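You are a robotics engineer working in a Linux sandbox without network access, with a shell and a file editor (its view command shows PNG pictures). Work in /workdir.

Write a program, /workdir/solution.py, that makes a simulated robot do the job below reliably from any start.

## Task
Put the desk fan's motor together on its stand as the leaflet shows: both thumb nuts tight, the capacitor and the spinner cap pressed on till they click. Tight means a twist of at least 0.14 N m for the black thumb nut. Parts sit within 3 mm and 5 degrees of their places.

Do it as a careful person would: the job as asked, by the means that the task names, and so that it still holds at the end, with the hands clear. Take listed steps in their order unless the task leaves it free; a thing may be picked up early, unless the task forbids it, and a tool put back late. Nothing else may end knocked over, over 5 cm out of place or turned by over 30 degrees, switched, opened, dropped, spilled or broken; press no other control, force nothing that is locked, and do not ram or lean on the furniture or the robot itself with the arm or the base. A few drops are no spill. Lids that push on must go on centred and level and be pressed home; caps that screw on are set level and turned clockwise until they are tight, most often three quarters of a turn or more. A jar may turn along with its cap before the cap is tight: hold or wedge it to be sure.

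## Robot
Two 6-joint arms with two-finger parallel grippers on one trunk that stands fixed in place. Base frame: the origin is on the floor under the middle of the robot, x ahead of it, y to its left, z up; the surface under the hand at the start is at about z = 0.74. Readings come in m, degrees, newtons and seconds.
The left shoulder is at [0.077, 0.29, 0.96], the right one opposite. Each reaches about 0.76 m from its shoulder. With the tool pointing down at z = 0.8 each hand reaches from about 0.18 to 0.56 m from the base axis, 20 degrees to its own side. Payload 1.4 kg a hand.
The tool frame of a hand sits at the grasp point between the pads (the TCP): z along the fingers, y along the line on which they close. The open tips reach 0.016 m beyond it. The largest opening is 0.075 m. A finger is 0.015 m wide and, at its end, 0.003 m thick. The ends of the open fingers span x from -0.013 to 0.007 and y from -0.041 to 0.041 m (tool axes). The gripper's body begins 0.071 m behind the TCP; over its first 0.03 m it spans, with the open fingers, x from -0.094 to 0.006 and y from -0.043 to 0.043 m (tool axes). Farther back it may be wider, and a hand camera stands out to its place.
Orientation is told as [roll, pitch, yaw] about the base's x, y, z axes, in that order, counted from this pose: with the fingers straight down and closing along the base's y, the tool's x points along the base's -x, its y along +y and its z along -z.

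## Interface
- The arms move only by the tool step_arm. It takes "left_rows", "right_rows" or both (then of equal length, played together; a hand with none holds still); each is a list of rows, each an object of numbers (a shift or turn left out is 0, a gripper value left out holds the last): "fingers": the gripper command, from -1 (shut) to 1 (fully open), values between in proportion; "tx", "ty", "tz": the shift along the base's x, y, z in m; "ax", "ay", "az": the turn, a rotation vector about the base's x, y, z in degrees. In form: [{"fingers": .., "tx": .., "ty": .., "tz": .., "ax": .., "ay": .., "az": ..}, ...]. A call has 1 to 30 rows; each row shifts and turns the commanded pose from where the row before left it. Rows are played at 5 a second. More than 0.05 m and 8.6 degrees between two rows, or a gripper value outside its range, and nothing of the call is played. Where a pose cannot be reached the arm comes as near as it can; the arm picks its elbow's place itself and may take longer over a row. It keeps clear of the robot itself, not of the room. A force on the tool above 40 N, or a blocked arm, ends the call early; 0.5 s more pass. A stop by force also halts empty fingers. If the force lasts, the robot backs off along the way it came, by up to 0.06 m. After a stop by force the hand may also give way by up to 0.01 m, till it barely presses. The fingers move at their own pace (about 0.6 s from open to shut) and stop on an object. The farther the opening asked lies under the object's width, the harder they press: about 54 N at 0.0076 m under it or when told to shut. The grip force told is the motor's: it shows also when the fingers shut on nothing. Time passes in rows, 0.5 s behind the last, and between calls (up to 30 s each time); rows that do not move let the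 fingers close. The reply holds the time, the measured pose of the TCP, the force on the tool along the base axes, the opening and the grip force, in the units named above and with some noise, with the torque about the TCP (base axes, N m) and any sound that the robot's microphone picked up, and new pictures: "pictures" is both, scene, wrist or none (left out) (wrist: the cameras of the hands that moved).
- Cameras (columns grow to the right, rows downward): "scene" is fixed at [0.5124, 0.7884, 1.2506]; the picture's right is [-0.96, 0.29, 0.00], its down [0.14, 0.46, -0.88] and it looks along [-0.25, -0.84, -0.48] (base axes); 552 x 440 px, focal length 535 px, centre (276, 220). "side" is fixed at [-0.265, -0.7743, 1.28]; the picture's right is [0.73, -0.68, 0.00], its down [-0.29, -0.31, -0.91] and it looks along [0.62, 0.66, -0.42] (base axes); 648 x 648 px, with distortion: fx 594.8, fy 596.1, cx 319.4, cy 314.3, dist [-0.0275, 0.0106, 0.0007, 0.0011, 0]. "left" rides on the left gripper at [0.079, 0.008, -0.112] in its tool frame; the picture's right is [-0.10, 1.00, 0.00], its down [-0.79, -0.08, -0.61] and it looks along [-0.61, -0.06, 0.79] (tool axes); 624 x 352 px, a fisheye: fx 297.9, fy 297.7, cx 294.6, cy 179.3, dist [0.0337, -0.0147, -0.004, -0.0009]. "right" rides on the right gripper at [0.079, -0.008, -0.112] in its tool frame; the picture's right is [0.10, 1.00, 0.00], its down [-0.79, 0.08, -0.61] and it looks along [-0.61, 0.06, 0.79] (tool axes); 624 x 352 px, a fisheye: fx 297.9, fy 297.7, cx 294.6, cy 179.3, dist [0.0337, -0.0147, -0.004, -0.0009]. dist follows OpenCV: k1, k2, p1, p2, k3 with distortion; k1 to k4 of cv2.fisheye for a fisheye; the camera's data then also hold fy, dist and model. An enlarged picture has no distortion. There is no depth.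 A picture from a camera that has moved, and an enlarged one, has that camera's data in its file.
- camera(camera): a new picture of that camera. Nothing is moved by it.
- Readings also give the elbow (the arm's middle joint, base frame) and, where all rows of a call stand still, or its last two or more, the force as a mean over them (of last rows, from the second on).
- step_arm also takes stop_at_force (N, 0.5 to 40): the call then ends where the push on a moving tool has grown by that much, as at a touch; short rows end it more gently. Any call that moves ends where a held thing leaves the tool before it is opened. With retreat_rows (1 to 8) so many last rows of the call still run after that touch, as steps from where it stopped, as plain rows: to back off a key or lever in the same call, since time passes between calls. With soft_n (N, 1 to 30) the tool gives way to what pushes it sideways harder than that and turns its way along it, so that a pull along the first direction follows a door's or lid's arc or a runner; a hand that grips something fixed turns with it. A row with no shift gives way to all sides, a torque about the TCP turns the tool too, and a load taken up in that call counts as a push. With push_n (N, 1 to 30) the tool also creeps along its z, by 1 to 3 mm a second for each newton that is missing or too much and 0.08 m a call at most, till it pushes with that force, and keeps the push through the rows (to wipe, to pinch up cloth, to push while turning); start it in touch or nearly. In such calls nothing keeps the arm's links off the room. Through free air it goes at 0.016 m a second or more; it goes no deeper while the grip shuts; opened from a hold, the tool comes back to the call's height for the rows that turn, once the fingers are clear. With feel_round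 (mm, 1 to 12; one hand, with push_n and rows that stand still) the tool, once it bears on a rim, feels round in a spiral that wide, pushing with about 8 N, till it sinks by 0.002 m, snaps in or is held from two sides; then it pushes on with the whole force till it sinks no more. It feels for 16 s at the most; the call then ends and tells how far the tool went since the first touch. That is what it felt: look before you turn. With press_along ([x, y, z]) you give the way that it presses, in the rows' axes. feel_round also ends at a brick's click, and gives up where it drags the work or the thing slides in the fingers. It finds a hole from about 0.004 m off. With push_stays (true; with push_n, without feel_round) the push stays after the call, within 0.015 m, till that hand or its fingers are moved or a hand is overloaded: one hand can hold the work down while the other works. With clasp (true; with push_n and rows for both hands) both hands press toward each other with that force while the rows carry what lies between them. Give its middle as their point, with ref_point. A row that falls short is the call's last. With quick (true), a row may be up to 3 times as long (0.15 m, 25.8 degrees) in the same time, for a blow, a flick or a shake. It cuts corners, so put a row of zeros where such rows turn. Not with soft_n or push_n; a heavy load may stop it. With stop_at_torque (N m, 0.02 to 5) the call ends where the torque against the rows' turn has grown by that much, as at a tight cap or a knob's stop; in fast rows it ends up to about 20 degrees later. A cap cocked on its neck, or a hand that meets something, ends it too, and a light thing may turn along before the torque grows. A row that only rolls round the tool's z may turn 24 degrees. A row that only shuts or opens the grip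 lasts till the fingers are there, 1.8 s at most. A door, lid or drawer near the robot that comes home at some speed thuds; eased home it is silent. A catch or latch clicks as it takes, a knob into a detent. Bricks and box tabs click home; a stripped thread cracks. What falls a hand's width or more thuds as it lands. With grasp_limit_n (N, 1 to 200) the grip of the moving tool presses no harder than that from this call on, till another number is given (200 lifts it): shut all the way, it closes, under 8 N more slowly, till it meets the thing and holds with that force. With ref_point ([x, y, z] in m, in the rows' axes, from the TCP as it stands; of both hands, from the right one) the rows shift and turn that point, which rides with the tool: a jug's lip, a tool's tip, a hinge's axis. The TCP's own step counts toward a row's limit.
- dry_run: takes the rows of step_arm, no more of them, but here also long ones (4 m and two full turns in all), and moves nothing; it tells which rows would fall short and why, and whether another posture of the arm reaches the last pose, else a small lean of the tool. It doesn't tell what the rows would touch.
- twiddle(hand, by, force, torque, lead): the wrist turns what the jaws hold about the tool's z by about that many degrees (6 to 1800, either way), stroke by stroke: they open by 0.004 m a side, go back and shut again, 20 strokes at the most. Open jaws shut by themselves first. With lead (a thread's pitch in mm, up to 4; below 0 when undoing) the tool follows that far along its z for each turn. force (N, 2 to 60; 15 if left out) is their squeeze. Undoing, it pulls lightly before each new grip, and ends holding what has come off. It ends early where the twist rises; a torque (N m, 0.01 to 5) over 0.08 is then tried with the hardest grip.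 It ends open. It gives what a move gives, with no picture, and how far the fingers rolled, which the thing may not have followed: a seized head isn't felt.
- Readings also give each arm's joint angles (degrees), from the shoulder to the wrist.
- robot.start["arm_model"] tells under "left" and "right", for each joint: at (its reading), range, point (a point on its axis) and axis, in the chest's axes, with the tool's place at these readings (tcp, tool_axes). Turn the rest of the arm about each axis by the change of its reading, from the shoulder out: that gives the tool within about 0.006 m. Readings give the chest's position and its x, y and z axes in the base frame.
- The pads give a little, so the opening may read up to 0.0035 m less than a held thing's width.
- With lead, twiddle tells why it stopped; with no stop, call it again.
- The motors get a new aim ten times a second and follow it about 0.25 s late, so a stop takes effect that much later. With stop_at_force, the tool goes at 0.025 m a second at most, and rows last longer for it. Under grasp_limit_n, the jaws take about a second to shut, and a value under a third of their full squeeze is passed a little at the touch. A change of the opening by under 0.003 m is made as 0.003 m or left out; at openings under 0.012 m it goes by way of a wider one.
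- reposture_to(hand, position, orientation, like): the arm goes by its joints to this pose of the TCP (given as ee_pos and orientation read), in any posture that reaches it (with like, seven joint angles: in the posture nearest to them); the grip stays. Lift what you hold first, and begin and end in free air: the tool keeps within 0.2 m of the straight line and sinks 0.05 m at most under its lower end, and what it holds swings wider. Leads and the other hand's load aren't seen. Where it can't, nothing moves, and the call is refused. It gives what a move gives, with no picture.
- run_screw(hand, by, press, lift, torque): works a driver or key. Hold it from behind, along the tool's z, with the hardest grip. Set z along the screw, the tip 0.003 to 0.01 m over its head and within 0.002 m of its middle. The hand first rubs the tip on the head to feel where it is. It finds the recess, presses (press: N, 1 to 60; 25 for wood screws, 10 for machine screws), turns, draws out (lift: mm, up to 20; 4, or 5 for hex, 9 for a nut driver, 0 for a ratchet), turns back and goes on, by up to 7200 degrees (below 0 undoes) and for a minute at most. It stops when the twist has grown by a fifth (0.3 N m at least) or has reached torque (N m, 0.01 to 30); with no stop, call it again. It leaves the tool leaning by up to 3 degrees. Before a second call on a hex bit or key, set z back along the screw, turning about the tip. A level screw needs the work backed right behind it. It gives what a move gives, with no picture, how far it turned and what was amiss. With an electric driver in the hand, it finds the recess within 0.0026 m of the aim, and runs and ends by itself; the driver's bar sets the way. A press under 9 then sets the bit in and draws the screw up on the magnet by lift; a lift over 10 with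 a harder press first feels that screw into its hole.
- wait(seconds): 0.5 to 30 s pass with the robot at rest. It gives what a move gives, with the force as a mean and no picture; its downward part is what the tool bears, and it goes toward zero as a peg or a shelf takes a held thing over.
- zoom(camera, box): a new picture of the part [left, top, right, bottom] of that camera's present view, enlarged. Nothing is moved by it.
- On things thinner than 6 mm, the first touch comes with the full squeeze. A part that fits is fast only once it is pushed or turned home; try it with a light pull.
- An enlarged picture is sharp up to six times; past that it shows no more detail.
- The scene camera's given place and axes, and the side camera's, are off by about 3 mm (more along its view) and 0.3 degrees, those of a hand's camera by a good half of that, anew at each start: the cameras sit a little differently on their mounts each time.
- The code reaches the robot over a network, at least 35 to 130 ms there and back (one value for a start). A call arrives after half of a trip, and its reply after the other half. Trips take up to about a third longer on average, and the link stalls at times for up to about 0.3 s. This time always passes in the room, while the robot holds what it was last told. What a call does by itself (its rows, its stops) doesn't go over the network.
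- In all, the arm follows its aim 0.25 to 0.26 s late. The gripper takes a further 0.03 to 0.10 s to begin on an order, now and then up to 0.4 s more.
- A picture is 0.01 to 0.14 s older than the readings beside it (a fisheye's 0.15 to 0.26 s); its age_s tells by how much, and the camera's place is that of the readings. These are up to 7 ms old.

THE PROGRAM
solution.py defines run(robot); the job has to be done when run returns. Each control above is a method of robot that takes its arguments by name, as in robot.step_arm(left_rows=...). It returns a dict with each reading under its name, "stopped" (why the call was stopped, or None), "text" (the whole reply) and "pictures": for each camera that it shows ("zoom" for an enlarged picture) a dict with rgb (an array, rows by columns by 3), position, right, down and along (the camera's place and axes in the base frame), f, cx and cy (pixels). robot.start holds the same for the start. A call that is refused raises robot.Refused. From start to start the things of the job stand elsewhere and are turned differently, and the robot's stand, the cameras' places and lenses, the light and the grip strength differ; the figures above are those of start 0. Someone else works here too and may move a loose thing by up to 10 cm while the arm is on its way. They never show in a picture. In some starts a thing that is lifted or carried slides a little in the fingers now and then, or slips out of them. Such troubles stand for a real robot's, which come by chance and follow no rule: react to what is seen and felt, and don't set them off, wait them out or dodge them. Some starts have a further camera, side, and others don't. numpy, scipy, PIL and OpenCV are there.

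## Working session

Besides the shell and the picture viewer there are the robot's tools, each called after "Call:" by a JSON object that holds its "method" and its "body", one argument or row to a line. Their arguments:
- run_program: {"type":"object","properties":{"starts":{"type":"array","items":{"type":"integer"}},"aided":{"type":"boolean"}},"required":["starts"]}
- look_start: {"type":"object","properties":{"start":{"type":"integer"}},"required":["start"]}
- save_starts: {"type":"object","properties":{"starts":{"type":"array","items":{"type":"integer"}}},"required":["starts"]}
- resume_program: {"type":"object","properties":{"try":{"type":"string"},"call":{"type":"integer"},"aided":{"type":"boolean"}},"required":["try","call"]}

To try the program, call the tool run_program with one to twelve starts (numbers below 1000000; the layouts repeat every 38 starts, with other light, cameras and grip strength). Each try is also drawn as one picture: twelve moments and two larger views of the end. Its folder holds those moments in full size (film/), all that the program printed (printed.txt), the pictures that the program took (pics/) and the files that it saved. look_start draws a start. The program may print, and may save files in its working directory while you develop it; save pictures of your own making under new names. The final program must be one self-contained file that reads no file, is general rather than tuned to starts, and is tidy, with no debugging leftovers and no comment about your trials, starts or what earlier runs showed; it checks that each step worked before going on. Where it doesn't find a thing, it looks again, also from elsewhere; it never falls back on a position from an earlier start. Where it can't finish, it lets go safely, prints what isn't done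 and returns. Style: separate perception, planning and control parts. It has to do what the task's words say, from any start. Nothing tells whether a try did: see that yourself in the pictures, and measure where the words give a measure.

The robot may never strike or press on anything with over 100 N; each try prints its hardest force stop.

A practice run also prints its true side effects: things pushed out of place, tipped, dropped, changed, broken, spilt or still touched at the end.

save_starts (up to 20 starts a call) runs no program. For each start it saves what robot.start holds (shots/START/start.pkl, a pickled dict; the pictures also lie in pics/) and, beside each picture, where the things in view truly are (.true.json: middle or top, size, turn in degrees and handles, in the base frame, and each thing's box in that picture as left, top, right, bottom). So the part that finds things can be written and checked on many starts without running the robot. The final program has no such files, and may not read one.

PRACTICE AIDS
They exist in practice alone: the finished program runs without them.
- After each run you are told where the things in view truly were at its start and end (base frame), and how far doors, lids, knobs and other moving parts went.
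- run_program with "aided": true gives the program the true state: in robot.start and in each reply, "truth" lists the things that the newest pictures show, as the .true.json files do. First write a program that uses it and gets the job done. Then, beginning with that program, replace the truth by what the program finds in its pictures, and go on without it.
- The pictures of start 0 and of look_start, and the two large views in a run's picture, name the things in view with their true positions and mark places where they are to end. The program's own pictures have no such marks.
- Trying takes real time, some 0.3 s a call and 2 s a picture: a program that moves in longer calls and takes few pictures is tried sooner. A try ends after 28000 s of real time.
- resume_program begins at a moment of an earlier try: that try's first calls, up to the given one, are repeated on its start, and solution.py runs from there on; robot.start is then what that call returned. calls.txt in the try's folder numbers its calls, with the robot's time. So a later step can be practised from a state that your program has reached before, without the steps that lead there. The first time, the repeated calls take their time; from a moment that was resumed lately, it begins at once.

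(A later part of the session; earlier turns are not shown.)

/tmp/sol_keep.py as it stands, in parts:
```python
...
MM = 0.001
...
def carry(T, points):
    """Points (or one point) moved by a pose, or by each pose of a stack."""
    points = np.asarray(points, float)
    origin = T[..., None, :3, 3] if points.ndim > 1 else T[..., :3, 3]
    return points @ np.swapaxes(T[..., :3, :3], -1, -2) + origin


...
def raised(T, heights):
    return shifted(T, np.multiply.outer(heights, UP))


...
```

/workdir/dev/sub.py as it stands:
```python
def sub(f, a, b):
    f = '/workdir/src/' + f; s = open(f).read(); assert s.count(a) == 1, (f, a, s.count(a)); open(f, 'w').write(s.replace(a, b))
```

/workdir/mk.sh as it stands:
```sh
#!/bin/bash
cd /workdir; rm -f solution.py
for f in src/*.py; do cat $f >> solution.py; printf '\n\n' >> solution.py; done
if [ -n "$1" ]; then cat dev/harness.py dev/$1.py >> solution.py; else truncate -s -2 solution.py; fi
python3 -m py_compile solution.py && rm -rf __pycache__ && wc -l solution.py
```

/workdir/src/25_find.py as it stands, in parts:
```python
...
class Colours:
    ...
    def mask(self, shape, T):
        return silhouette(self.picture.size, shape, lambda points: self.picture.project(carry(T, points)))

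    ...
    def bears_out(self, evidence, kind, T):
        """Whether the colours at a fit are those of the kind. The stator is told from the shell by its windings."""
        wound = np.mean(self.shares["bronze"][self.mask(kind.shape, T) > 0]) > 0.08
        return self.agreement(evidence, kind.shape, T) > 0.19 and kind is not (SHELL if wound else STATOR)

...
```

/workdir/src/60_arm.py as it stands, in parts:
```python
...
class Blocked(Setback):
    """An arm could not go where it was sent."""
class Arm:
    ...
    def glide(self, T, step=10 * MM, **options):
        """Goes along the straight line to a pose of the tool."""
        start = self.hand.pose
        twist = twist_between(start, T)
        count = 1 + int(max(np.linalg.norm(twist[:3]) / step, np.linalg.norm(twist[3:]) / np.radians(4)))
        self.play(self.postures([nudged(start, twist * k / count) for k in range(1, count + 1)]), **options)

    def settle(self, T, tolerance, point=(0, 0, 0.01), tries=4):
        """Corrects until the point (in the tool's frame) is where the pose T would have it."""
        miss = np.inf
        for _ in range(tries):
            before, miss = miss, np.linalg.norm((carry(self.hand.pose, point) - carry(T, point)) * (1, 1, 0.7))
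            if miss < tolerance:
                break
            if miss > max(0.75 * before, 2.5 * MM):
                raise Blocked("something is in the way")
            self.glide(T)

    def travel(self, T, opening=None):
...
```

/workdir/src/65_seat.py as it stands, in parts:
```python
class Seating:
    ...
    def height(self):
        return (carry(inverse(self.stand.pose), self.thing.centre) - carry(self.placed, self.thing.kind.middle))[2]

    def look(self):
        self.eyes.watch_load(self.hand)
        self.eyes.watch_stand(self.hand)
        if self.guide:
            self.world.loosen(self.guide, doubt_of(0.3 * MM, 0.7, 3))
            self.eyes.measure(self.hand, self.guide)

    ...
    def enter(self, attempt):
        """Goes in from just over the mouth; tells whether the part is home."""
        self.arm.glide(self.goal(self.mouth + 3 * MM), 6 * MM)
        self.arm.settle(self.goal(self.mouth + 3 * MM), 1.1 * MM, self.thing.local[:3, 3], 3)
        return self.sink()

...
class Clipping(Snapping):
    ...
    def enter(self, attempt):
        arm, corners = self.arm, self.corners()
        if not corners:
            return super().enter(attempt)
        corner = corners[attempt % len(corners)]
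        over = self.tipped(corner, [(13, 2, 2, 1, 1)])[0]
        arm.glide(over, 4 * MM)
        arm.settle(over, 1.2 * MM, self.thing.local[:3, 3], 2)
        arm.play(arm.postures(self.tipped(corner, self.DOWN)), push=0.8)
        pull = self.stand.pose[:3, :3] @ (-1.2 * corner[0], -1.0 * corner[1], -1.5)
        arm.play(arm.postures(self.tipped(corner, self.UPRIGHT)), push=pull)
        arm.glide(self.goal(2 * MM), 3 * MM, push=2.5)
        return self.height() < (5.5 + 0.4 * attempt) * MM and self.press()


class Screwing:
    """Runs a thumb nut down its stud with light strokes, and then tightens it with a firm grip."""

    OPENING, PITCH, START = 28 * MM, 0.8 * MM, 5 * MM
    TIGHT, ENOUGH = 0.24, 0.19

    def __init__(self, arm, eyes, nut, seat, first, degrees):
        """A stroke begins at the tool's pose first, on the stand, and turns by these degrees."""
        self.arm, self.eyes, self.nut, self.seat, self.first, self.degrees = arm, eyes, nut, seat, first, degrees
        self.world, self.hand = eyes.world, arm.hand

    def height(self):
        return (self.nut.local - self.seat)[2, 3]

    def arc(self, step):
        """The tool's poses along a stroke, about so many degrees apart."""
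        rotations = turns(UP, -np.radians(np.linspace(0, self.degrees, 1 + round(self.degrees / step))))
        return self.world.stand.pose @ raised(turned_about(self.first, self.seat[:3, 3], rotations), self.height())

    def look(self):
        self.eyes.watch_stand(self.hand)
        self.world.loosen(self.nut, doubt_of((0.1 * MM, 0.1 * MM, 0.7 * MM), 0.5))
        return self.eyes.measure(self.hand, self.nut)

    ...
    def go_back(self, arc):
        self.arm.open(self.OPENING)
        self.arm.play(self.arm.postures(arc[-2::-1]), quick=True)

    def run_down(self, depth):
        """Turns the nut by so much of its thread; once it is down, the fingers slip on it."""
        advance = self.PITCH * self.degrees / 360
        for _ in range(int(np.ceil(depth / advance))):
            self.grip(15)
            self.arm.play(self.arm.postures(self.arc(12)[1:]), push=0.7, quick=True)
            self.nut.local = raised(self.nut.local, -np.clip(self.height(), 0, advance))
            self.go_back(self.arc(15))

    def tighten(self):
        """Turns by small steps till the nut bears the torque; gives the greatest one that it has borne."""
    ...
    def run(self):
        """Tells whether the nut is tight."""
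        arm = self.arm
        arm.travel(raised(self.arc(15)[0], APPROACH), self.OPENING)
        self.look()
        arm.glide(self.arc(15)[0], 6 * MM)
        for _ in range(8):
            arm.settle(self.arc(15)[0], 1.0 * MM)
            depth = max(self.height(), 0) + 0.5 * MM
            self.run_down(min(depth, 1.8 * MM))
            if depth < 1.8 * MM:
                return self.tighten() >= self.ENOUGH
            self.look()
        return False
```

```bash
cd /workdir && f=runs/035_start28/dev.txt; awk -F'[][ ]' '($2>=364&&$2<=385)||($2>=492&&$2<=531)' $f | grep -vE "sightings|match (small|large)" | cut -c1-250; grep -c NUT $f; grep NUT $f | cut -c1-60
```

```text
[364 712] match thumb nut score 0.85 share 0.78 inn [ 0.36 -0.35 -0.67 -0.06  0.32 -1.18] sd [0.75 0.75 1.52 1.5  1.5  1.5 ] chi 0 t 0.2
[364 712] <confirm True cpu 0.8
[364 712] SITS thumb nut True [0.13 0.11 4.76] tilt 0.4 ['TRUE [0.471, -0.029, 0.822] yaw -98.0 tilt 0 z [0.816, 0.829]', 'TRUE [0.397, 0.111, 0.754] yaw 42.0 tilt 0 z [0.748, 0.761]']
[364 712] <insert None cpu 2.3
[364 712] >stroke left thumb nut T[25.5 25.5 71. ] 0.028
[364 712] <stroke (17.4 T[24.32 22.57 89.04] 45) cpu 0.4
[364 712] >stroke right thumb nut T[25.5 25.5 71. ] 0.028
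[364 712] <stroke (10.3 T[25.66 24.4  89.49] 75) cpu 0.3
[365 717]    step l 15  [282.2 440.1 974.4] F [2.4, 1.6, 0.7] M [0.0, -0.04, -0.02] g 26.0  
[365 717] >run
[366 721]    step r 15  [472.9 -14.3 868.1] F [-0.2, 0.1, 0.4] M [-0.02, -0.01, 0.01] g 27.6  
[367 721] match stand score 0.74 share 0.50 inn [-0.82  0.42 -1.04 -0.22  0.34 -0.  ] sd [0.86 0.83 0.41 0.12 0.12 0.25] chi 8 t 0.3
[368 721] match thumb nut score 0.80 share 1.00 inn [ 0.39  0.05 -0.97  0.06 -0.1  -0.19] sd [0.5  0.43 0.99 0.71 0.69 1.58] chi 1 t 0.2
[368 721] NUT height 4.30 True ['TRUE [0.471, -0.029, 0.822] yaw -98.0 tilt 0 z [0.816, 0.829]', 'TRUE [0.397, 0.111, 0.754] yaw 42.0 tilt 0 z [0.748, 0.761]']
[369 724]    step r 7  [468.4 -15.9 835.1] F [-2.3, -2.0, 0.4] M [0.01, 0.03, 0.01] g 27.6  
[369 724]      glide [ -3.02  -1.01 -32.64] -> [-1.17 -0.37 -0.17 -0.01  0.09 -0.17] lag [ 0.22  0.92 -0.03 -0.09  0.   -0.16] 
[370 725]    step r 2  [468.6 -16.4 834.9] F [-4.7, -3.1, -0.9] M [0.0, -0.02, 0.02] g 27.6  
[370 725]      glide [1.17 0.37 0.17] -> [-1.29 -0.39 -0.33 -0.12  0.28 -0.14] lag [ 0.03  0.72 -0.39 -0.02  0.03 -0.36] 
[371 726]    step r 2  [470.2 -16.9 833.9] F [2.8, 1.5, 0.1] M [-0.05, 0.01, -0.02] g 27.6  
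[371 726]      glide [1.29 0.39 0.33] -> [-0.52  0.31 -1.39  0.1   0.09  0.19] lag [ 0.12 -0.01 -0.25  0.07  0.13 -0.12] 
[372 727]    step r 2  [469.8 -17.4 834.1] F [0.9, -0.6, -1.0] M [0.05, 0.03, 0.03] g 27.6  
[372 727]      glide [ 0.52 -0.31  1.39] -> [-0.62 -0.64 -1.17 -0.2   0.08 -0.15] lag [-0.07 -0.02 -0.54  0.22  0.17  0.12] 
[373 728]    step r 2  [470.7 -16.7 835.6] F [-0.8, 0.8, -0.3] M [0.0, -0.06, 0.01] g 27.6  
[373 728]      glide [0.62 0.64 1.17] -> [-0.05  0.53  0.31  0.3   0.11  0.14] lag [ 0.09  0.03 -0.37  0.05 -0.02 -0.12] 
[374 730]    step r 1 {'grasp_limit_n': 15} [470.4 -17.8 835.2] F [-3.0, -2.9, 0.4] M [0.05, -0.08, 0.01] g 18.2  
[375 732]    step r 7 {'quick': True} [473.2 -21.7 833.6] F [-5.5, -2.6, 1.0] M [0.02, -0.16, 0.03] g 18.2  
[376 733]    step r 1  [473.1 -21.5 833.3] F [-5.4, -4.0, 0.4] M [-0.02, -0.02, 0.05] g 28.1  
[377 735]    step r 6 {'quick': True} [468.9 -17.1 832.8] F [5.8, 4.2, -0.9] M [-0.05, 0.0, -0.04] g 28.1  
[378 736]    step r 1 {'grasp_limit_n': 15} [468.5 -17.3 832.7] F [2.2, 2.0, 0.0] M [0.02, -0.03, -0.08] g 19.0  
[379 738]    step r 7 {'quick': True} [472.2 -20.6 831.4] F [-2.3, -2.3, -0.2] M [-0.04, -0.01, 0.02] g 19.0  
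[380 739]    step r 1  [472.3 -20.7 831.4] F [-3.0, -1.6, 0.0] M [-0.02, -0.03, 0.02] g 28.1  
[381 741]    step r 6 {'quick': True} [469.9 -16.5 833.3] F [4.9, 3.9, 0.5] M [-0.06, -0.02, -0.03] g 28.1  
[382 743]    step r 1 {'grasp_limit_n': 15} [468.1 -17.  834.7] F [3.0, 1.7, 0.5] M [0.03, 0.03, -0.03] g 18.2  
[383 745]    step r 7 {'quick': True} [472.7 -20.7 832.7] F [-5.2, -3.4, -0.2] M [0.09, -0.09, 0.02] g 17.7  
[384 746]    step r 1  [473.7 -20.4 833.6] F [-4.5, -3.2, -0.2] M [-0.01, -0.06, 0.0] g 27.8  
[385 748]    step r 6 {'quick': True} [468.5 -14.6 833.5] F [2.2, 1.4, -0.3] M [-0.01, -0.04, -0.04] g 27.8  
[492 919]    step r 6 {'quick': True} [470.9 -14.3 832.6] F [6.2, 4.1, 1.3] M [-0.01, 0.02, -0.05] g 27.8  
[493 920]    step r 1 {'grasp_limit_n': 15} [470.1 -16.3 832.5] F [3.0, 1.8, 0.0] M [0.0, -0.03, 0.01] g 18.7  
[494 923]    step r 7 {'quick': True} [473.  -22.6 830.4] F [-3.9, -3.7, 1.8] M [-0.04, -0.1, 0.1] g 18.7  
[495 924]    step r 1  [474.6 -21.7 830.4] F [1.9, 1.5, 3.1] M [-0.08, 0.08, 0.0] g 27.8  
[496 926]    step r 6 {'quick': True} [470.2 -15.8 832.3] F [5.1, 2.6, 1.7] M [0.0, 0.0, -0.02] g 27.8  
[497 927]    step r 1 {'grasp_limit_n': 15} [468.1 -17.  832.3] F [2.8, 2.5, 0.2] M [-0.03, 0.0, -0.02] g 18.5  
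[498 929]    step r 7 {'quick': True} [472.7 -20.7 830.7] F [0.1, 0.4, 3.6] M [-0.12, 0.01, 0.03] g 17.7  
[499 930]    step r 1  [473.4 -21.3 830.4] F [-3.2, -2.0, 0.8] M [0.02, -0.03, 0.02] g 27.8  
[500 932]    step r 6 {'quick': True} [479.8 -15.  830.2] F [5.8, 3.6, -1.5] M [-0.01, -0.04, -0.09] g 27.8  
[501 934]    step r 1 {'grasp_limit_n': 15} [479.2 -15.2 830. ] F [4.4, 1.3, -0.1] M [0.08, -0.03, 0.0] g 14.8  
[501 934] RECOVER Setback('the fingers have missed the nut') grip < run_down < run < screw < mount < persist
[502 935]    step r 2  [480.3 -15.7 829.3] F [2.0, -0.1, 0.2] M [-0.03, 0.02, -0.03] g 14.3  
[503 936]    step r 1  [479.9 -17.9 829.1] F [1.8, -0.5, -0.1] M [0.0, -0.06, 0.0] g 28.1  
[503 936] >rise 0.015
[504 938]    step r 3  [469.9 -22.2 844.7] F [0.4, 0.7, -1.4] M [0.02, -0.04, -0.05] g 28.3  
[504 938]      glide [-0.02  0.14 25.  ] -> [-10.16  -3.94  -8.78  -0.7    2.43   0.09] lag [-0.   -0.89 -0.76 -0.24  0.4  -0.05] 
[505 939]    step r 2  [476.4 -19.3 857.4] F [0.3, -0.9, -2.7] M [0.02, -0.04, 0.01] g 28.1  
[505 939]      glide [10.16  3.94  8.78] -> [-3.65 -1.21  3.56 -0.34  0.97 -0.12] lag [-0.04 -0.83  0.03 -0.55  0.48 -0.15] 
[505 939] <rise None cpu 0.1
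[505 939] MOUNT 5 thumb nut
[505 939] >inspect thumb nut
[505 939] >gaze [460.9  -24.88 817.56] 0.2 () ([   1.51   -0.24 1000.  ] [   -1.51     0.24 -1000.  ]) None
[506 941]    step r 7  [461.5 -18.  888.6] F [-2.1, -3.9, -1.6] M [0.0, -0.04, -0.04] g 28.1  
[506 941] <gaze right cpu 0.1
[507 941] identify thumb nut score 0.75 share 0.96 tilt 1 [459.97 -25.17 816.68] t 3.5
[507 941] match thumb nut score 0.76 share 0.96 inn [-1.01 -0.36 -0.8  -0.47  0.46 -0.9 ] sd [1.32 1.29 1.16 2.04 2.04 2.65] chi 1 t 0.7
[508 941] match stand score 0.66 share 0.46 inn [-0.48 -0.19 -0.16 -0.14 -0.07 -0.13] sd [0.78 0.74 0.45 0.12 0.13 0.18] chi 1 t 0.2
[508 941] <inspect None cpu 5.2
[508 941] SITS thumb nut True [ 0.34 -0.09 -0.3 ] tilt 0.7 ['TRUE [0.471, -0.029, 0.817] yaw -86.0 tilt 0 z [0.811, 0.824]', 'TRUE [0.397, 0.111, 0.754] yaw 42.0 tilt 0 z [0.748, 0.761]']
[508 941] >stroke left thumb nut T[25.5 25.5 71. ] 0.028
[508 941] <stroke (17.4 T[24.33 22.56 89.04] 45) cpu 0.5
[508 941] >stroke right thumb nut T[25.5 25.5 71. ] 0.028
[508 941] <stroke (10.3 T[25.66 24.4  89.49] 75) cpu 0.5
[508 941] >run
[509 949]    step r 8  [469.1 -18.8 862.9] F [4.6, 3.0, 0.9] M [-0.05, 0.06, 0.03] g 28.1  
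[510 949] match stand score 0.73 share 0.54 inn [ 0.4  -0.62 -0.   -0.19  0.14 -0.16] sd [0.89 0.85 0.48 0.13 0.14 0.23] chi 3 t 0.4
[511 949] match thumb nut score 0.67 share 0.97 inn [ 0.29  0.27 -0.18  0.55 -0.22 -0.09] sd [0.57 0.57 0.9  1.12 1.12 1.12] chi 0 t 0.8
[511 949] NUT height -0.24 True ['TRUE [0.471, -0.029, 0.817] yaw -86.0 tilt 0 z [0.811, 0.824]', 'TRUE [0.397, 0.111, 0.754] yaw 42.0 tilt 0 z [0.748, 0.761]']
[512 953]    step r 7  [469.7 -14.5 833.3] F [0.4, -0.5, 0.9] M [-0.01, 0.06, 0.0] g 28.1  
[512 953]      glide [  2.8    1.19 -31.54] -> [-0.58  1.27  2.    0.2   0.33  0.15] lag [ 0.22  0.59  0.78 -0.56  0.6   0.25] 
[513 954]    step r 2  [473.2 -15.8 833.5] F [6.5, 6.0, -0.8] M [-0.06, 0.04, 0.01] g 28.1  
[513 954]      glide [ 0.58 -1.27 -2.  ] -> [ 1.9   1.38  2.04  0.15 -0.37  0.15] lag [ 0.13 -0.82  0.79 -0.31  0.25  0.1 ] 
[513 954] RECOVER Blocked('something is in the way') settle < run < screw < mount < persist
[513 954] >rise 0.015
[514 956]    step r 3  [473.6 -15.9 850.9] F [-1.4, -1.7, -1.1] M [0.03, -0.02, -0.01] g 28.1  
[514 956]      glide [ 0.   -0.03 20.  ] -> [ 0.11  0.43 -2.56 -0.11  0.19  0.01] lag [ 0.   -1.13 -0.12  0.14  0.01 -0.02] 
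[514 956] <rise None cpu 0.1
[514 956] MOUNT 5 thumb nut
[514 956] >inspect thumb nut
[514 956] >gaze [460.66 -25.64 817.28] 0.2 () ([  4.43   0.76 999.99] [  -4.43   -0.76 -999.99]) None
[515 959]    step r 10  [466.  -20.3 901.9] F [1.5, 0.6, 1.0] M [-0.01, 0.0, -0.04] g 28.1  
[515 959] <gaze right cpu 0.2
[516 959] identify thumb nut score 0.80 share 0.94 tilt 1 [459.65 -24.99 816.58] t 4.3
[516 959] match thumb nut score 0.77 share 0.95 inn [-1.03  0.53 -0.65 -0.59  0.17 -5.35] sd [1.36 1.3  1.22 2.06 2.05 2.3 ] chi 1 t 0.9
[517 959] match stand score 0.52 share 0.33 inn [-0.63  0.99 -0.35 -0.34  0.29 -0.01] sd [0.79 0.76 0.46 0.13 0.13 0.17] chi 3 t 0.2
[517 959] <inspect None cpu 6.1
[517 959] SITS thumb nut True [ 0.64 -0.19 -0.56] tilt 0.7 ['TRUE [0.471, -0.029, 0.817] yaw -86.0 tilt 0 z [0.811, 0.824]', 'TRUE [0.397, 0.111, 0.754] yaw 42.0 tilt 0 z [0.748, 0.761]']
[517 959] >stroke left thumb nut T[25.5 25.5 71. ] 0.028
[517 959] <stroke (17.4 T[24.33 22.56 89.04] 45) cpu 0.4
[517 959] >stroke right thumb nut T[25.5 25.5 71. ] 0.028
[517 959] <stroke (10.3 T[25.66 24.4  89.49] 75) cpu 0.4
[517 959] >run
[518 968]    step r 10  [468.6 -18.7 853.4] F [3.9, 3.2, 1.4] M [-0.01, 0.04, -0.03] g 28.1  
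[519 968] match stand score 0.69 share 0.57 inn [-0.28 -1.46 -0.97 -0.28  0.24 -0.09] sd [0.91 0.87 0.49 0.14 0.14 0.23] chi 5 t 0.4
[520 968] match thumb nut score 0.68 share 0.96 inn [ 0.91  0.73  0.01  0.77 -0.18 -0.72] sd [0.57 0.57 0.9  1.12 1.12 1.12] chi 3 t 1.1
[520 968] NUT height 0.01 True ['TRUE [0.471, -0.029, 0.817] yaw -86.0 tilt 0 z [0.811, 0.824]', 'TRUE [0.397, 0.111, 0.754] yaw 42.0 tilt 0 z [0.748, 0.761]']
[521 972]    step r 5  [469.2 -15.3 831.7] F [7.1, 3.6, 3.1] M [0.03, 0.1, -0.01] g 28.1  
[521 972]      glide [  2.73   1.14 -22.31] -> [-0.74  0.86  0.84  0.13  0.31  0.05] lag [ 0.22  0.6   0.77 -0.57  0.53  0.19] 
[522 973]    step r 2  [469.8 -16.7 832.4] F [1.0, 0.1, 0.2] M [0.02, -0.02, -0.03] g 28.1  
[522 973]      glide [ 0.74 -0.86 -0.84] -> [-0.98  0.64  1.5   0.25  0.12  0.15] lag [ 0.11 -0.5   0.25 -0.23  0.54  0.05] 
[523 974]    step r 2  [469.7 -16.6 831.9] F [1.1, -0.1, 1.7] M [0.04, 0.06, -0.01] g 28.1  
[523 974]      glide [ 0.98 -0.64 -1.5 ] -> [-0.85  0.42  1.    0.15  0.11  0.08] lag [-0.06  0.86 -0.46 -0.25  0.48  0.22] 
[524 975]    step r 2  [469.8 -16.5 831.7] F [0.7, -0.1, 2.6] M [0.0, 0.11, 0.0] g 28.1  
[524 975]      glide [ 0.85 -0.42 -1.  ] -> [-0.74  0.5   0.8   0.15  0.11  0.08] lag [-0.03  0.82 -0.42 -0.25  0.49  0.01] 
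[525 976]    step r 2  [469.8 -16.9 831.5] F [-3.6, -3.3, 1.7] M [0.05, 0.01, 0.01] g 28.1  
[525 976]      glide [ 0.74 -0.5  -0.8 ] -> [-0.92  0.37  0.6   0.15  0.11  0.12] lag [ 0.    0.88 -0.18 -0.17  0.5   0.04] 
[526 978]    step r 1 {'grasp_limit_n': 15} [470.  -17.6 831.4] F [-3.4, -3.1, 1.4] M [0.0, -0.02, -0.02] g 18.7  
[527 980]    step r 7 {'quick': True} [473.4 -20.9 831.1] F [-0.2, 0.9, 3.7] M [0.02, -0.07, 0.14] g 18.5  
[528 981]    step r 1  [473.4 -21.1 830.6] F [-4.2, -3.4, 0.9] M [-0.05, -0.01, 0.03] g 28.6  
[529 983]    step r 6 {'quick': True} [473.7 -13.7 832.7] F [5.0, 2.5, 1.7] M [0.01, 0.0, -0.01] g 28.3  
[530 984]    step r 1 {'grasp_limit_n': 15} [473.5 -15.9 832.7] F [0.7, 0.0, 0.6] M [0.0, -0.04, -0.02] g 18.7  
[531 987]    step r 7 {'quick': True} [475.5 -36.8 829.9] F [0.4, -1.1, -0.2] M [-0.07, 0.03, 0.01] g 0.0 stopped in row 7 (right hand): the held thing left the tool; the commanded pose is now the measured one ['stopped in row 7 (right hand): the hel
[531 987] RECOVER Blocked('the arm was stopped') _send < play < run_down < run < screw < mount < persist
8
[368 721] NUT height 4.30 True ['TRUE [0.471, -0.029, 0.822]
[419 799] NUT height 2.69 True ['TRUE [0.471, -0.029, 0.82] 
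[468 877] NUT height 0.99 True ['TRUE [0.471, -0.029, 0.819]
[511 949] NUT height -0.24 True ['TRUE [0.471, -0.029, 0.817
[520 968] NUT height 0.01 True ['TRUE [0.471, -0.029, 0.817]
[540 1004] NUT height -0.28 True ['TRUE [0.471, -0.028, 0.81
[560 1040] NUT height -0.35 True ['TRUE [0.471, -0.028, 0.81
[569 1055] NUT height -0.53 True ['TRUE [0.471, -0.028, 0.81
```

```bash
cd /workdir && for r in 031_start12 031_start5; do f=runs/$r/dev.txt; cat runs/$r/printed.txt | tail -3; grep -E "NUT|tighten|<stroke" $f | cut -c1-70; done; f=runs/031_start12/dev.txt; awk '/>run/{p=1} /<run/{exit} p' $f | grep -E "quick|grasp_limit" | grep -vE "F .* g 2[78]" | tail -12 | cut -c1-150; awk '/>tighten/{p=1} /<tighten/{exit} p' $f | grep step | cut -c1-150
```

```text
The motor is put together.
calls 579 sim 1056.4 real 2612 cpu 247
[218 438] <stroke (6.55 T[24.62 25.97 89.5 ] 128) cpu 0.6
[218 438] <stroke (8.16 T[23.19 27.65 89.04] 142) cpu 0.4
[221 445] NUT height 4.79 True ['TRUE [0.209, 0.35, 0.746] yaw -40.0 t
[252 504] NUT height 2.82 True ['TRUE [0.209, 0.35, 0.746] yaw -40.0 t
[283 561] NUT height 0.70 True ['TRUE [0.209, 0.35, 0.746] yaw -40.0 t
[304 603] >tighten
[309 609] <tighten 0.26 cpu 0.1
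[337 654] <stroke (7.68 T[-25.72 -26.47  89.5 ] 97.5) cpu 0.5
[337 654] <stroke (8.4 T[-25.54 -24.4   89.49] 97.5) cpu 0.4
[340 660] NUT height 3.97 True ['TRUE [0.384, 0.067, 0.822] yaw -39.0 
[379 726] NUT height 2.29 True ['TRUE [0.384, 0.067, 0.82] yaw -135.0 
[417 789] NUT height 0.65 True ['TRUE [0.384, 0.067, 0.819] yaw 133.0 
[442 834] >tighten
[453 847] <tighten 0.255 cpu 0.4
Setback: it has shifted in the fingers
The motor is put together.
calls 750 sim 1250.0 real 3035 cpu 298
[312 540] <stroke (6.18 T[25.19 26.45 89.5 ] 128) cpu 0.7
[312 540] <stroke (7.22 T[25.07 26.4  89.5 ] 135) cpu 0.5
[315 548] NUT height 4.09 True ['TRUE [0.359, 0.408, 0.749] yaw 126.0 
[348 608] NUT height 2.38 True ['TRUE [0.359, 0.408, 0.749] yaw 126.0 
[379 665] NUT height 0.29 True ['TRUE [0.359, 0.408, 0.749] yaw 126.0 
[393 692] >tighten
[406 707] <tighten 0.25 cpu 0.4
[436 747] <stroke (17.5 T[-28.59 -24.83  89.04] 45) cpu 0.5
[436 747] <stroke (13.3 T[-22.92 -27.31  89.04] 67.5) cpu 0.5
[440 758] NUT height 4.55 True ['TRUE [0.264, 0.055, 0.822] yaw -29.0 
[495 840] NUT height 2.75 True ['TRUE [0.264, 0.055, 0.82] yaw -177.0 
[549 919] NUT height 1.09 True ['TRUE [0.264, 0.055, 0.818] yaw 24.0 t
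[596 990] >tighten
[603 998] <tighten 0.24 cpu 0.2
[279 558]    step l 12 {'quick': True} [329.4   8.2 834.7] F [0.9, -2.5, -0.3] M [-0.05, -0.03, 0.03] g 18.8  
[285 564]    step l 1 {'grasp_limit_n': 15} [328.8   9.9 832.5] F [1.0, -0.6, -0.1] M [0.03, 0.01, -0.01] g 18.6  
[286 568]    step l 12 {'quick': True} [330.4   8.4 834.1] F [1.5, -2.6, 0.2] M [-0.05, -0.09, 0.04] g 18.4  
[289 572]    step l 1 {'grasp_limit_n': 15} [330.6  11.1 832.7] F [0.8, -0.9, -0.2] M [0.03, 0.0, 0.0] g 17.8  
[290 575]    step l 12 {'quick': True} [329.4   8.4 834.2] F [1.7, -3.8, 0.6] M [0.12, 0.13, 0.03] g 17.8  
[293 580]    step l 1 {'grasp_limit_n': 15} [329.7  11.8 831.9] F [-0.3, 0.4, 1.3] M [-0.03, 0.0, -0.04] g 18.0  
[294 583]    step l 12 {'quick': True} [330.8   8.4 833.7] F [3.3, -4.7, 0.1] M [0.14, -0.03, 0.09] g 17.8  
[297 589]    step l 1 {'grasp_limit_n': 15} [330.1  11.  831.3] F [3.0, -4.1, 0.7] M [0.02, 0.0, -0.01] g 18.4  
[298 592]    step l 12 {'quick': True} [329.1   8.1 833.4] F [0.0, -3.3, 0.5] M [-0.03, -0.06, 0.13] g 18.6  
[301 597]    step l 1 {'grasp_limit_n': 15} [330.3  11.1 832.5] F [2.9, -4.2, -0.4] M [0.06, 0.03, -0.02] g 18.8  
[302 600]    step l 12 {'quick': True} [329.2   8.5 834.2] F [-1.5, 0.7, 0.7] M [-0.02, -0.05, 0.13] g 18.4  
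[305 604]    step l 1 {'grasp_limit_n': 200} [330.6  11.1 831.6] F [1.6, -2.6, 0.7] M [0.05, 0.07, -0.02] g 18.4  
[305 604]    step l 1 {'grasp_limit_n': 200} [330.6  11.1 831.6] F [1.6, -2.6, 0.7] M [0.05, 0.07, -0.02] g 18.4  
[306 605]    step l 3  [328.8   9.6 831.2] F [-3.5, 2.6, -0.2] M [0.04, -0.06, 0.22] g 18.4  
[307 607]    step l 3  [328.9   9.5 831.7] F [-2.2, 2.5, 0.2] M [0.18, 0.05, 0.26] g 18.4  
[308 608]    step l 2  [329.    9.6 831.6] F [-1.7, 1.7, -0.7] M [-0.02, -0.09, -0.01] g 18.4  
[309 609]    step l 1  [328.7  10.2 832.1] F [-1.1, 1.0, 0.4] M [-0.03, -0.01, 0.03] g 28.4  
```

```bash
cd /workdir/dev && python3 - <<'E'
from sub import sub
sub('60_arm.py','''    def settle(self, T, tolerance, point=(0, 0, 0.01), tries=4):
        """Corrects until the point (in the tool's frame) is where the pose T would have it."""
        miss = np.inf
        for _ in range(tries):
            before, miss = miss, np.linalg.norm((carry(self.hand.pose, point) - carry(T, point)) * (1, 1, 0.7))
            if miss < tolerance:
                break
            if miss > max(0.75 * before, 2.5 * MM):
                raise Blocked("something is in the way")
            self.glide(T)
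''','''    def settle(self, T, tolerance, point=(0, 0, 0.01)):
        """Corrects until the point (in the tool's frame) is where the pose T would have it; ever less strictly."""
        stuck = 0
        for leniency in np.arange(1, 3.3, 0.3):
            start = carry(self.hand.pose, point)
            miss = np.linalg.norm((start - carry(T, point)) * (1, 1, 0.7))
            if miss < leniency * tolerance:
                return
            self.glide(T)
            stuck += miss > 2.5 * MM and np.linalg.norm(carry(self.hand.pose, point) - start) < 0.25 * miss
            if stuck > 1:
                break
        raise Blocked("something is in the way")
''')
sub('65_seat.py','1.1 * MM, self.thing.local[:3, 3], 3)','1.0 * MM, self.thing.local[:3, 3])')
sub('65_seat.py','1.2 * MM, self.thing.local[:3, 3], 2)','1.2 * MM, self.thing.local[:3, 3])')
sub('65_seat.py','''        """Turns the nut by so much of its thread; once it is down, the fingers slip on it."""''','''        """Turns the nut by so much of its thread, or till it is down and the fingers slip on it, which it tells."""''')
sub('65_seat.py','''            self.nut.local = raised(self.nut.local, -np.clip(self.height(), 0, advance))
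            self.go_back(self.arc(15))
''','''            slipping = self.arm.moment[2] > self.SLIP
            self.nut.local = raised(self.nut.local, -np.clip(self.height(), 0, advance))
            self.go_back(self.arc(15))
            if slipping:
                return True
        return False
''')
sub('65_seat.py','TIGHT, ENOUGH = 0.24, 0.19','SLIP, ENOUGH, TIGHT = 0.085, 0.19, 0.24')
sub('65_seat.py','''            depth = max(self.height(), 0) + 0.5 * MM
            self.run_down(min(depth, 1.8 * MM))
            if depth < 1.8 * MM:
                return self.tighten() >= self.ENOUGH
            self.look()
''','''            depth = self.height()
            if (self.run_down(min(depth, 1.6 * MM)) or depth < 1.6 * MM) and self.tighten() >= self.ENOUGH:
                return True
            self.look()
''')
sub('25_find.py','''        wound = np.mean(self.shares["bronze"][self.mask(kind.shape, T) > 0]) > 0.08
''','''        mask = self.mask(kind.shape, T)
        wound = np.sum(self.shares["bronze"] * mask) > 0.08 * mask.sum()
''')
E
cd ..; sed -n '/def tighten/,$p' src/65_seat.py; cat dev/full.py; ./mk.sh surv
```

```text
    def tighten(self):
        """Turns by small steps till the nut bears the torque; gives the greatest one that it has borne."""
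        arm, most = self.arm, 0.0
        for stroke in range(5):
            self.grip(200)
            arc = self.arc(6)
            for k in range(1, len(arc) - stroke % 3):
                arm.glide(arc[k], push=0.3)
                wound_up = STIFFNESS[5] * (abs(arm.aim[5] - self.hand.q[5]) - 2 * STICKING[5])
                most = max(most, min(arm.moment[2], wound_up))
                if most >= self.TIGHT:
                    break
            arm.relax()
            if most >= (self.TIGHT if stroke < 2 else self.ENOUGH):
                break
            self.go_back(arc[:k + 1])
        arm.open(self.OPENING)
        return most

    def run(self):
        """Tells whether the nut is tight."""
        arm = self.arm
        arm.travel(raised(self.arc(15)[0], APPROACH), self.OPENING)
        self.look()
        arm.glide(self.arc(15)[0], 6 * MM)
        for _ in range(8):
            arm.settle(self.arc(15)[0], 1.0 * MM)
            depth = self.height()
            if (self.run_down(min(depth, 1.6 * MM)) or depth < 1.6 * MM) and self.tighten() >= self.ENOUGH:
                return True
            self.look()
        return False
@guarded
def run(robot):
    begin(robot).run()
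2661 solution.py
```

Call:
{"method": "run_program", "body": {
  "starts": [4],
  "aided": true
}}

```text
start 4: the program ran to its end; ended at 67 s after 23 calls; force stops 0; side effects: none; picture: runs/036_start4/film.png
truly, at the start (base frame, m): blue motor stand middle [0.541, -0.004, 0.783], turned -84.0 degrees; bronze bush middle [0.485, 0.289, 0.756], turned 149.0 degrees; wound stator middle [0.4, -0.127, 0.765], turned 79.0 degrees; rotor with its shaft middle [0.605, 0.325, 0.804], turned -90.0 degrees; red fibre collar middle [0.575, 0.38, 0.753], turned 79.0 degrees; front motor shell middle [0.39, -0.313, 0.756], turned 30.0 degrees; teal fan blade middle [0.568, -0.304, 0.761], turned -177.0 degrees; black thumb nut middle [0.5, 0.377, 0.754], turned -17.0 degrees; black thumb nut middle [0.445, 0.243, 0.749], turned -179.0 degrees; yellow run capacitor middle [0.399, 0.316, 0.755], turned 10.0 degrees; white spinner cap middle [0.327, 0.398, 0.752], turned -2.0 degrees; large fan parts board middle [0.506, -0.213, 0.744], turned -93.0 degrees; small fan parts board middle [0.51, 0.325, 0.752], turned -90.0 degrees
truly, at the end (base frame, m): blue motor stand middle [0.541, -0.004, 0.783], turned -84.0 degrees; bronze bush middle [0.485, 0.289, 0.756], turned 149.0 degrees; wound stator middle [0.4, -0.127, 0.765], turned 79.0 degrees; rotor with its shaft middle [0.605, 0.325, 0.804], turned -90.0 degrees; red fibre collar middle [0.575, 0.38, 0.753], turned 79.0 degrees; front motor shell middle [0.39, -0.313, 0.756], turned 30.0 degrees; teal fan blade middle [0.568, -0.304, 0.761], turned -177.0 degrees; black thumb nut middle [0.5, 0.377, 0.754], turned -17.0 degrees; black thumb nut middle [0.445, 0.243, 0.749],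 turned -179.0 degrees; yellow run capacitor middle [0.399, 0.316, 0.755], turned 10.0 degrees; white spinner cap middle [0.327, 0.398, 0.752], turned -2.0 degrees; small fan parts board middle [0.51, 0.325, 0.752], turned -90.0 degrees; mug middle [0.17, -0.61, 0.847], turned 110.0 degrees; insulating tape middle [-0.03, -0.57, 0.809], turned 90.0 degrees; red t-shirt middle [0.791, 0.339, 0.772], its own corners (two of the hem, then the upper outer ends) [[0.787, 0.418, 0.741], [0.795, 0.346, 0.741], [0.693, 0.29, 0.741], [0.868, 0.394, 0.741]], the middle of its top edge [0.769, 0.255, 0.745], 20% lying open; green water bowl middle [0.08, -0.73, 0.828], turned 90.0 degrees
calls 23 sim 61.3 real 153 cpu 56
```

```bash
cd /workdir && grep -vE "step" runs/036_start4/dev.txt | cut -c1-190 | head -70; cat runs/036_start4/printed.txt
```

```text
[0 0] >survey
[1 0] sightings stand [('0.35', [571.0, 16.0]), ('0.22', [611.0, -319.0])]
[2 0] identify stand score 0.67 share 0.95 tilt 2 [570.38  10.78 790.8 ] t 2.9
[2 0] FOUND stand [558.43  10.87 784.27] tilt 0 ['TRUE [0.541, -0.004, 0.783] yaw -84.0 tilt 0 z [0.74, 0.826]']
[2 0] sightings large board [('0.54', [532.0, -189.0])]
[2 0] identify large board score 0.72 share 0.77 tilt 3 [ 530.99 -191.43  743.39] t 1.1
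[2 0] FOUND large board [ 532.08 -200.18  743.96] tilt 0 ['TRUE [0.506, -0.213, 0.744] yaw -93.0 tilt 0 z [0.74, 0.748]']
[2 0] sightings small board [('0.49', [509.0, 340.0])]
[2 0] identify small board score 0.74 share 0.73 tilt 0 [510.98 337.23 742.03] t 1.1
[2 0] FOUND small board [509.79 337.95 743.98] tilt 0 ['TRUE [0.51, 0.325, 0.752] yaw -90.0 tilt 0 z [0.74, 0.764]']
[3 0] match stand score 0.52 share 1.00 inn [-30.87 -19.16 -17.82  -1.36   2.84  -1.44] sd [32.46 31.85 19.14  2.42  2.65  4.  ] chi 1 t 1.7
[3 0] match small board score 0.73 share 0.82 inn [ 0.09 -0.01  3.85  0.8   0.28  0.43] sd [5.79 1.53 5.08 0.66 0.74 0.86] chi 2 t 0.6
[3 0] match large board score 0.60 share 0.86 inn [ 1.95 -1.24  0.94 -0.07  0.59 -0.81] sd [3.13 1.63 2.86 0.28 0.45 0.82] chi 6 t 0.6
[3 0] >gaze [ 584.28 -207.59  743.89] 0.3 ()
[5 14] <gaze right cpu 0.2
[6 14] match stand score 0.49 share 1.00 inn [-4.66 -8.74 -6.82 -0.72  0.16  0.  ] sd [3.71 7.11 3.31 0.49 0.4  0.33] chi 4 t 1.2
[6 14] match small board score 0.58 share 0.38 inn [ -4.14 -11.86  -9.62  -0.81   0.17  -0.14] sd [3.76 7.18 5.5  0.49 0.39 0.36] chi 3 t 0.4
[6 14] match large board score 0.68 share 0.50 inn [-0.76  2.79  0.78 -0.31  0.31 -0.47] sd [1.77 1.91 2.02 0.19 0.3  0.28] chi 4 t 0.4
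[6 14] sightings fan blade [('0.71', [583.0, -301.0])]
[7 14] identify fan blade score 0.81 share 0.94 tilt 0 [ 585.58 -302.85  762.71] t 3.4
[7 14] FOUND fan blade [ 586.67 -293.77  762.68] tilt 0 ['TRUE [0.568, -0.304, 0.761] yaw -177.0 tilt 0 z [0.748, 0.774]']
[7 14] sightings shell [('0.31', [583.0, 159.0]), ('0.30', [581.0, 105.0]), ('0.25', [627.0, 67.0])]
[7 14] sightings stator [('0.27', [457.0, 210.0]), ('0.23', [618.0, 365.0])]
[7 14] >gaze [ 464.28 -207.59  743.89] 0.3 ([ 639.63 -138.07 -756.18])
[8 24] <gaze right cpu 0.3
[9 24] match large board score 0.75 share 0.64 inn [-1.93  2.22  0.67 -0.34 -0.33 -0.13] sd [2.39 2.14 1.71 0.36 0.34 0.26] chi 3 t 0.7
[9 24] sightings shell [('0.46', [401.0, -306.0]), ('0.21', [401.0, -135.0])]
[10 24] identify shell score 0.62 share 0.68 tilt 8 [ 400.15 -307.28  757.4 ] t 5.1
[10 24] FOUND shell [ 400.15 -307.28  757.4 ] tilt 8 ['TRUE [0.39, -0.313, 0.756] yaw 30.0 tilt 9 z [0.74, 0.772]']
[10 24] sightings stator [('0.35', [407.0, -134.0])]
[11 24] identify stator score 0.86 share 0.53 tilt 0 [ 406.78 -121.    765.5 ] t 3.0
[11 24] FOUND stator [ 406.78 -121.    765.5 ] tilt 0 ['TRUE [0.4, -0.127, 0.765] yaw 79.0 tilt 0 z [0.748, 0.782]']
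[11 24] >gaze [567.38 333.41 744.02] 0.3 ()
[13 40] <gaze left cpu 0.2
[14 40] match stand score 0.57 share 1.00 inn [-3.18 -6.07  0.31 -0.75  0.01 -0.03] sd [4.34 5.95 3.37 0.46 0.41 0.29] chi 1 t 1.6
[14 40] match small board score 0.86 share 0.54 inn [ 0.71  0.15 -1.59 -0.26  0.02  0.15] sd [1.66 1.4  1.82 0.2  0.23 0.29] chi 1 t 0.6
[14 40] match large board score 0.85 share 0.35 inn [-1.39 -0.47  1.59  0.01 -0.16 -0.22] sd [1.27 0.97 1.1  0.15 0.18 0.24] chi 5 t 0.5
[14 40] sightings rotor [('0.44', [610.0, 336.0]), ('0.40', [672.0, 159.0]), ('0.37', [679.0, -168.0])]
[15 40] identify rotor score 0.69 share 1.00 tilt 1 [600.3  337.86 805.88] t 3.9
[15 40] FOUND rotor [600.3  337.86 805.88] tilt 1 ['TRUE [0.605, 0.325, 0.804] yaw -90.0 tilt 0 z [0.752, 0.857]']
[15 40] sightings capacitor []
[15 40] sightings spinner cap []
[15 40] sightings thumb nut [('0.81', [498.0, 388.0]), ('0.60', [441.0, 255.0]), ('0.36', [588.0, -216.0])]
[16 40] identify thumb nut score 0.79 share 1.00 tilt 1 [496.64 388.26 754.33] t 2.3
[16 40] FOUND thumb nut [496.64 388.26 754.33] tilt 1 ['TRUE [0.5, 0.377, 0.754] yaw -17.0 tilt 0 z [0.748, 0.761]', 'TRUE [0.445, 0.243, 0.749] yaw -179.0 tilt 90 z [0.736, 0.762]']
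[16 40] sightings thumb nut [('0.60', [441.0, 255.0]), ('0.36', [588.0, -216.0]), ('0.27', [486.0, 81.0])]
[17 40] identify thumb nut score 0.81 share 1.00 tilt 90 [443.42 252.85 748.9 ] t 3.0
[17 40] FOUND thumb nut [443.42 252.85 748.9 ] tilt 90 ['TRUE [0.5, 0.377, 0.754] yaw -17.0 tilt 0 z [0.748, 0.761]', 'TRUE [0.445, 0.243, 0.749] yaw -179.0 tilt 90 z [0.736, 0.762]']
[17 40] sightings bush [('0.59', [486.0, 298.0]), ('0.27', [484.0, -86.0]), ('0.27', [535.0, -89.0])]
[18 40] identify bush score 0.87 share 1.00 tilt 1 [481.78 300.03 757.28] t 1.8
[18 40] FOUND bush [481.78 300.03 757.28] tilt 1 ['TRUE [0.485, 0.289, 0.756] yaw 149.0 tilt 0 z [0.748, 0.764]']
[18 40] sightings collar [('0.56', [568.0, 390.0])]
[19 40] identify collar score 0.96 share 0.79 tilt 0 [572.71 392.91 751.65] t 2.2
[19 40] FOUND collar [572.71 392.91 751.65] tilt 0 ['TRUE [0.575, 0.38, 0.753] yaw 79.0 tilt 0 z [0.748, 0.759]']
[19 40] >gaze [447.38 333.41 744.02] 0.3 ([ 650.9   -36.97 -758.26])
[20 61] <gaze left cpu 0.2
[21 61] match small board score 0.92 share 0.89 inn [-3.66 -0.23 -1.52 -0.18  0.18  0.3 ] sd [2.36 1.77 1.44 0.39 0.45 0.25] chi 4 t 0.7
[21 61] sightings capacitor [('0.60', [390.0, 325.0])]
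[22 61] identify capacitor score 0.97 share 1.00 tilt 90 [394.09 325.56 755.51] t 4.0
[22 61] FOUND capacitor [394.09 325.56 755.51] tilt 90 ['TRUE [0.399, 0.316, 0.755] yaw 10.0 tilt 90 z [0.748, 0.762]']
[22 61] sightings spinner cap [('0.63', [322.0, 406.0])]
[23 61] identify spinner cap score 0.58 share 1.00 tilt 87 [320.2  406.13 751.24] t 3.1
[23 61] FOUND spinner cap [320.2  406.13 751.24] tilt 87 ['TRUE [0.327, 0.398, 0.752] yaw -2.0 tilt 86 z [0.735, 0.768]']
[23 61] <survey None cpu 53.0
[23 61] CHECKPOINT survey call 23
[23 61] END stand [544.   6. 784.] 0 ['TRUE [0.541, -0.004, 0.783] yaw -84.0 tilt 0 z [0.74, 0.826]']
[23 61] END small board [505. 336. 744.] 0 ['TRUE [0.51, 0.325, 0.752] yaw -90.0 tilt 0 z [0.74, 0.764]']
[23 61] END large board [ 513. -204.  744.] 0 ['TRUE [0.506, -0.213, 0.744] yaw -93.0 tilt 0 z [0.74, 0.748]']
[23 61] END bush [481. 301. 757.] 1 ['TRUE [0.485, 0.289, 0.756] yaw 149.0 tilt 0 z [0.748, 0.764]']
[23 61] END stator [ 405. -119.  766.] 0 ['TRUE [0.4, -0.127, 0.765] yaw 79.0 tilt 0 z [0.748, 0.782]']
calls 23 sim 61.3 real 153 cpu 56
```

```bash
cd /workdir && ./mk.sh full && rm -rf runs/034_* runs/035_*/pics runs/035_*/film && df -h /workdir | tail -1
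```

```text
2660 solution.py
/dev/vda        252G  3.2G   78G   4% /
```

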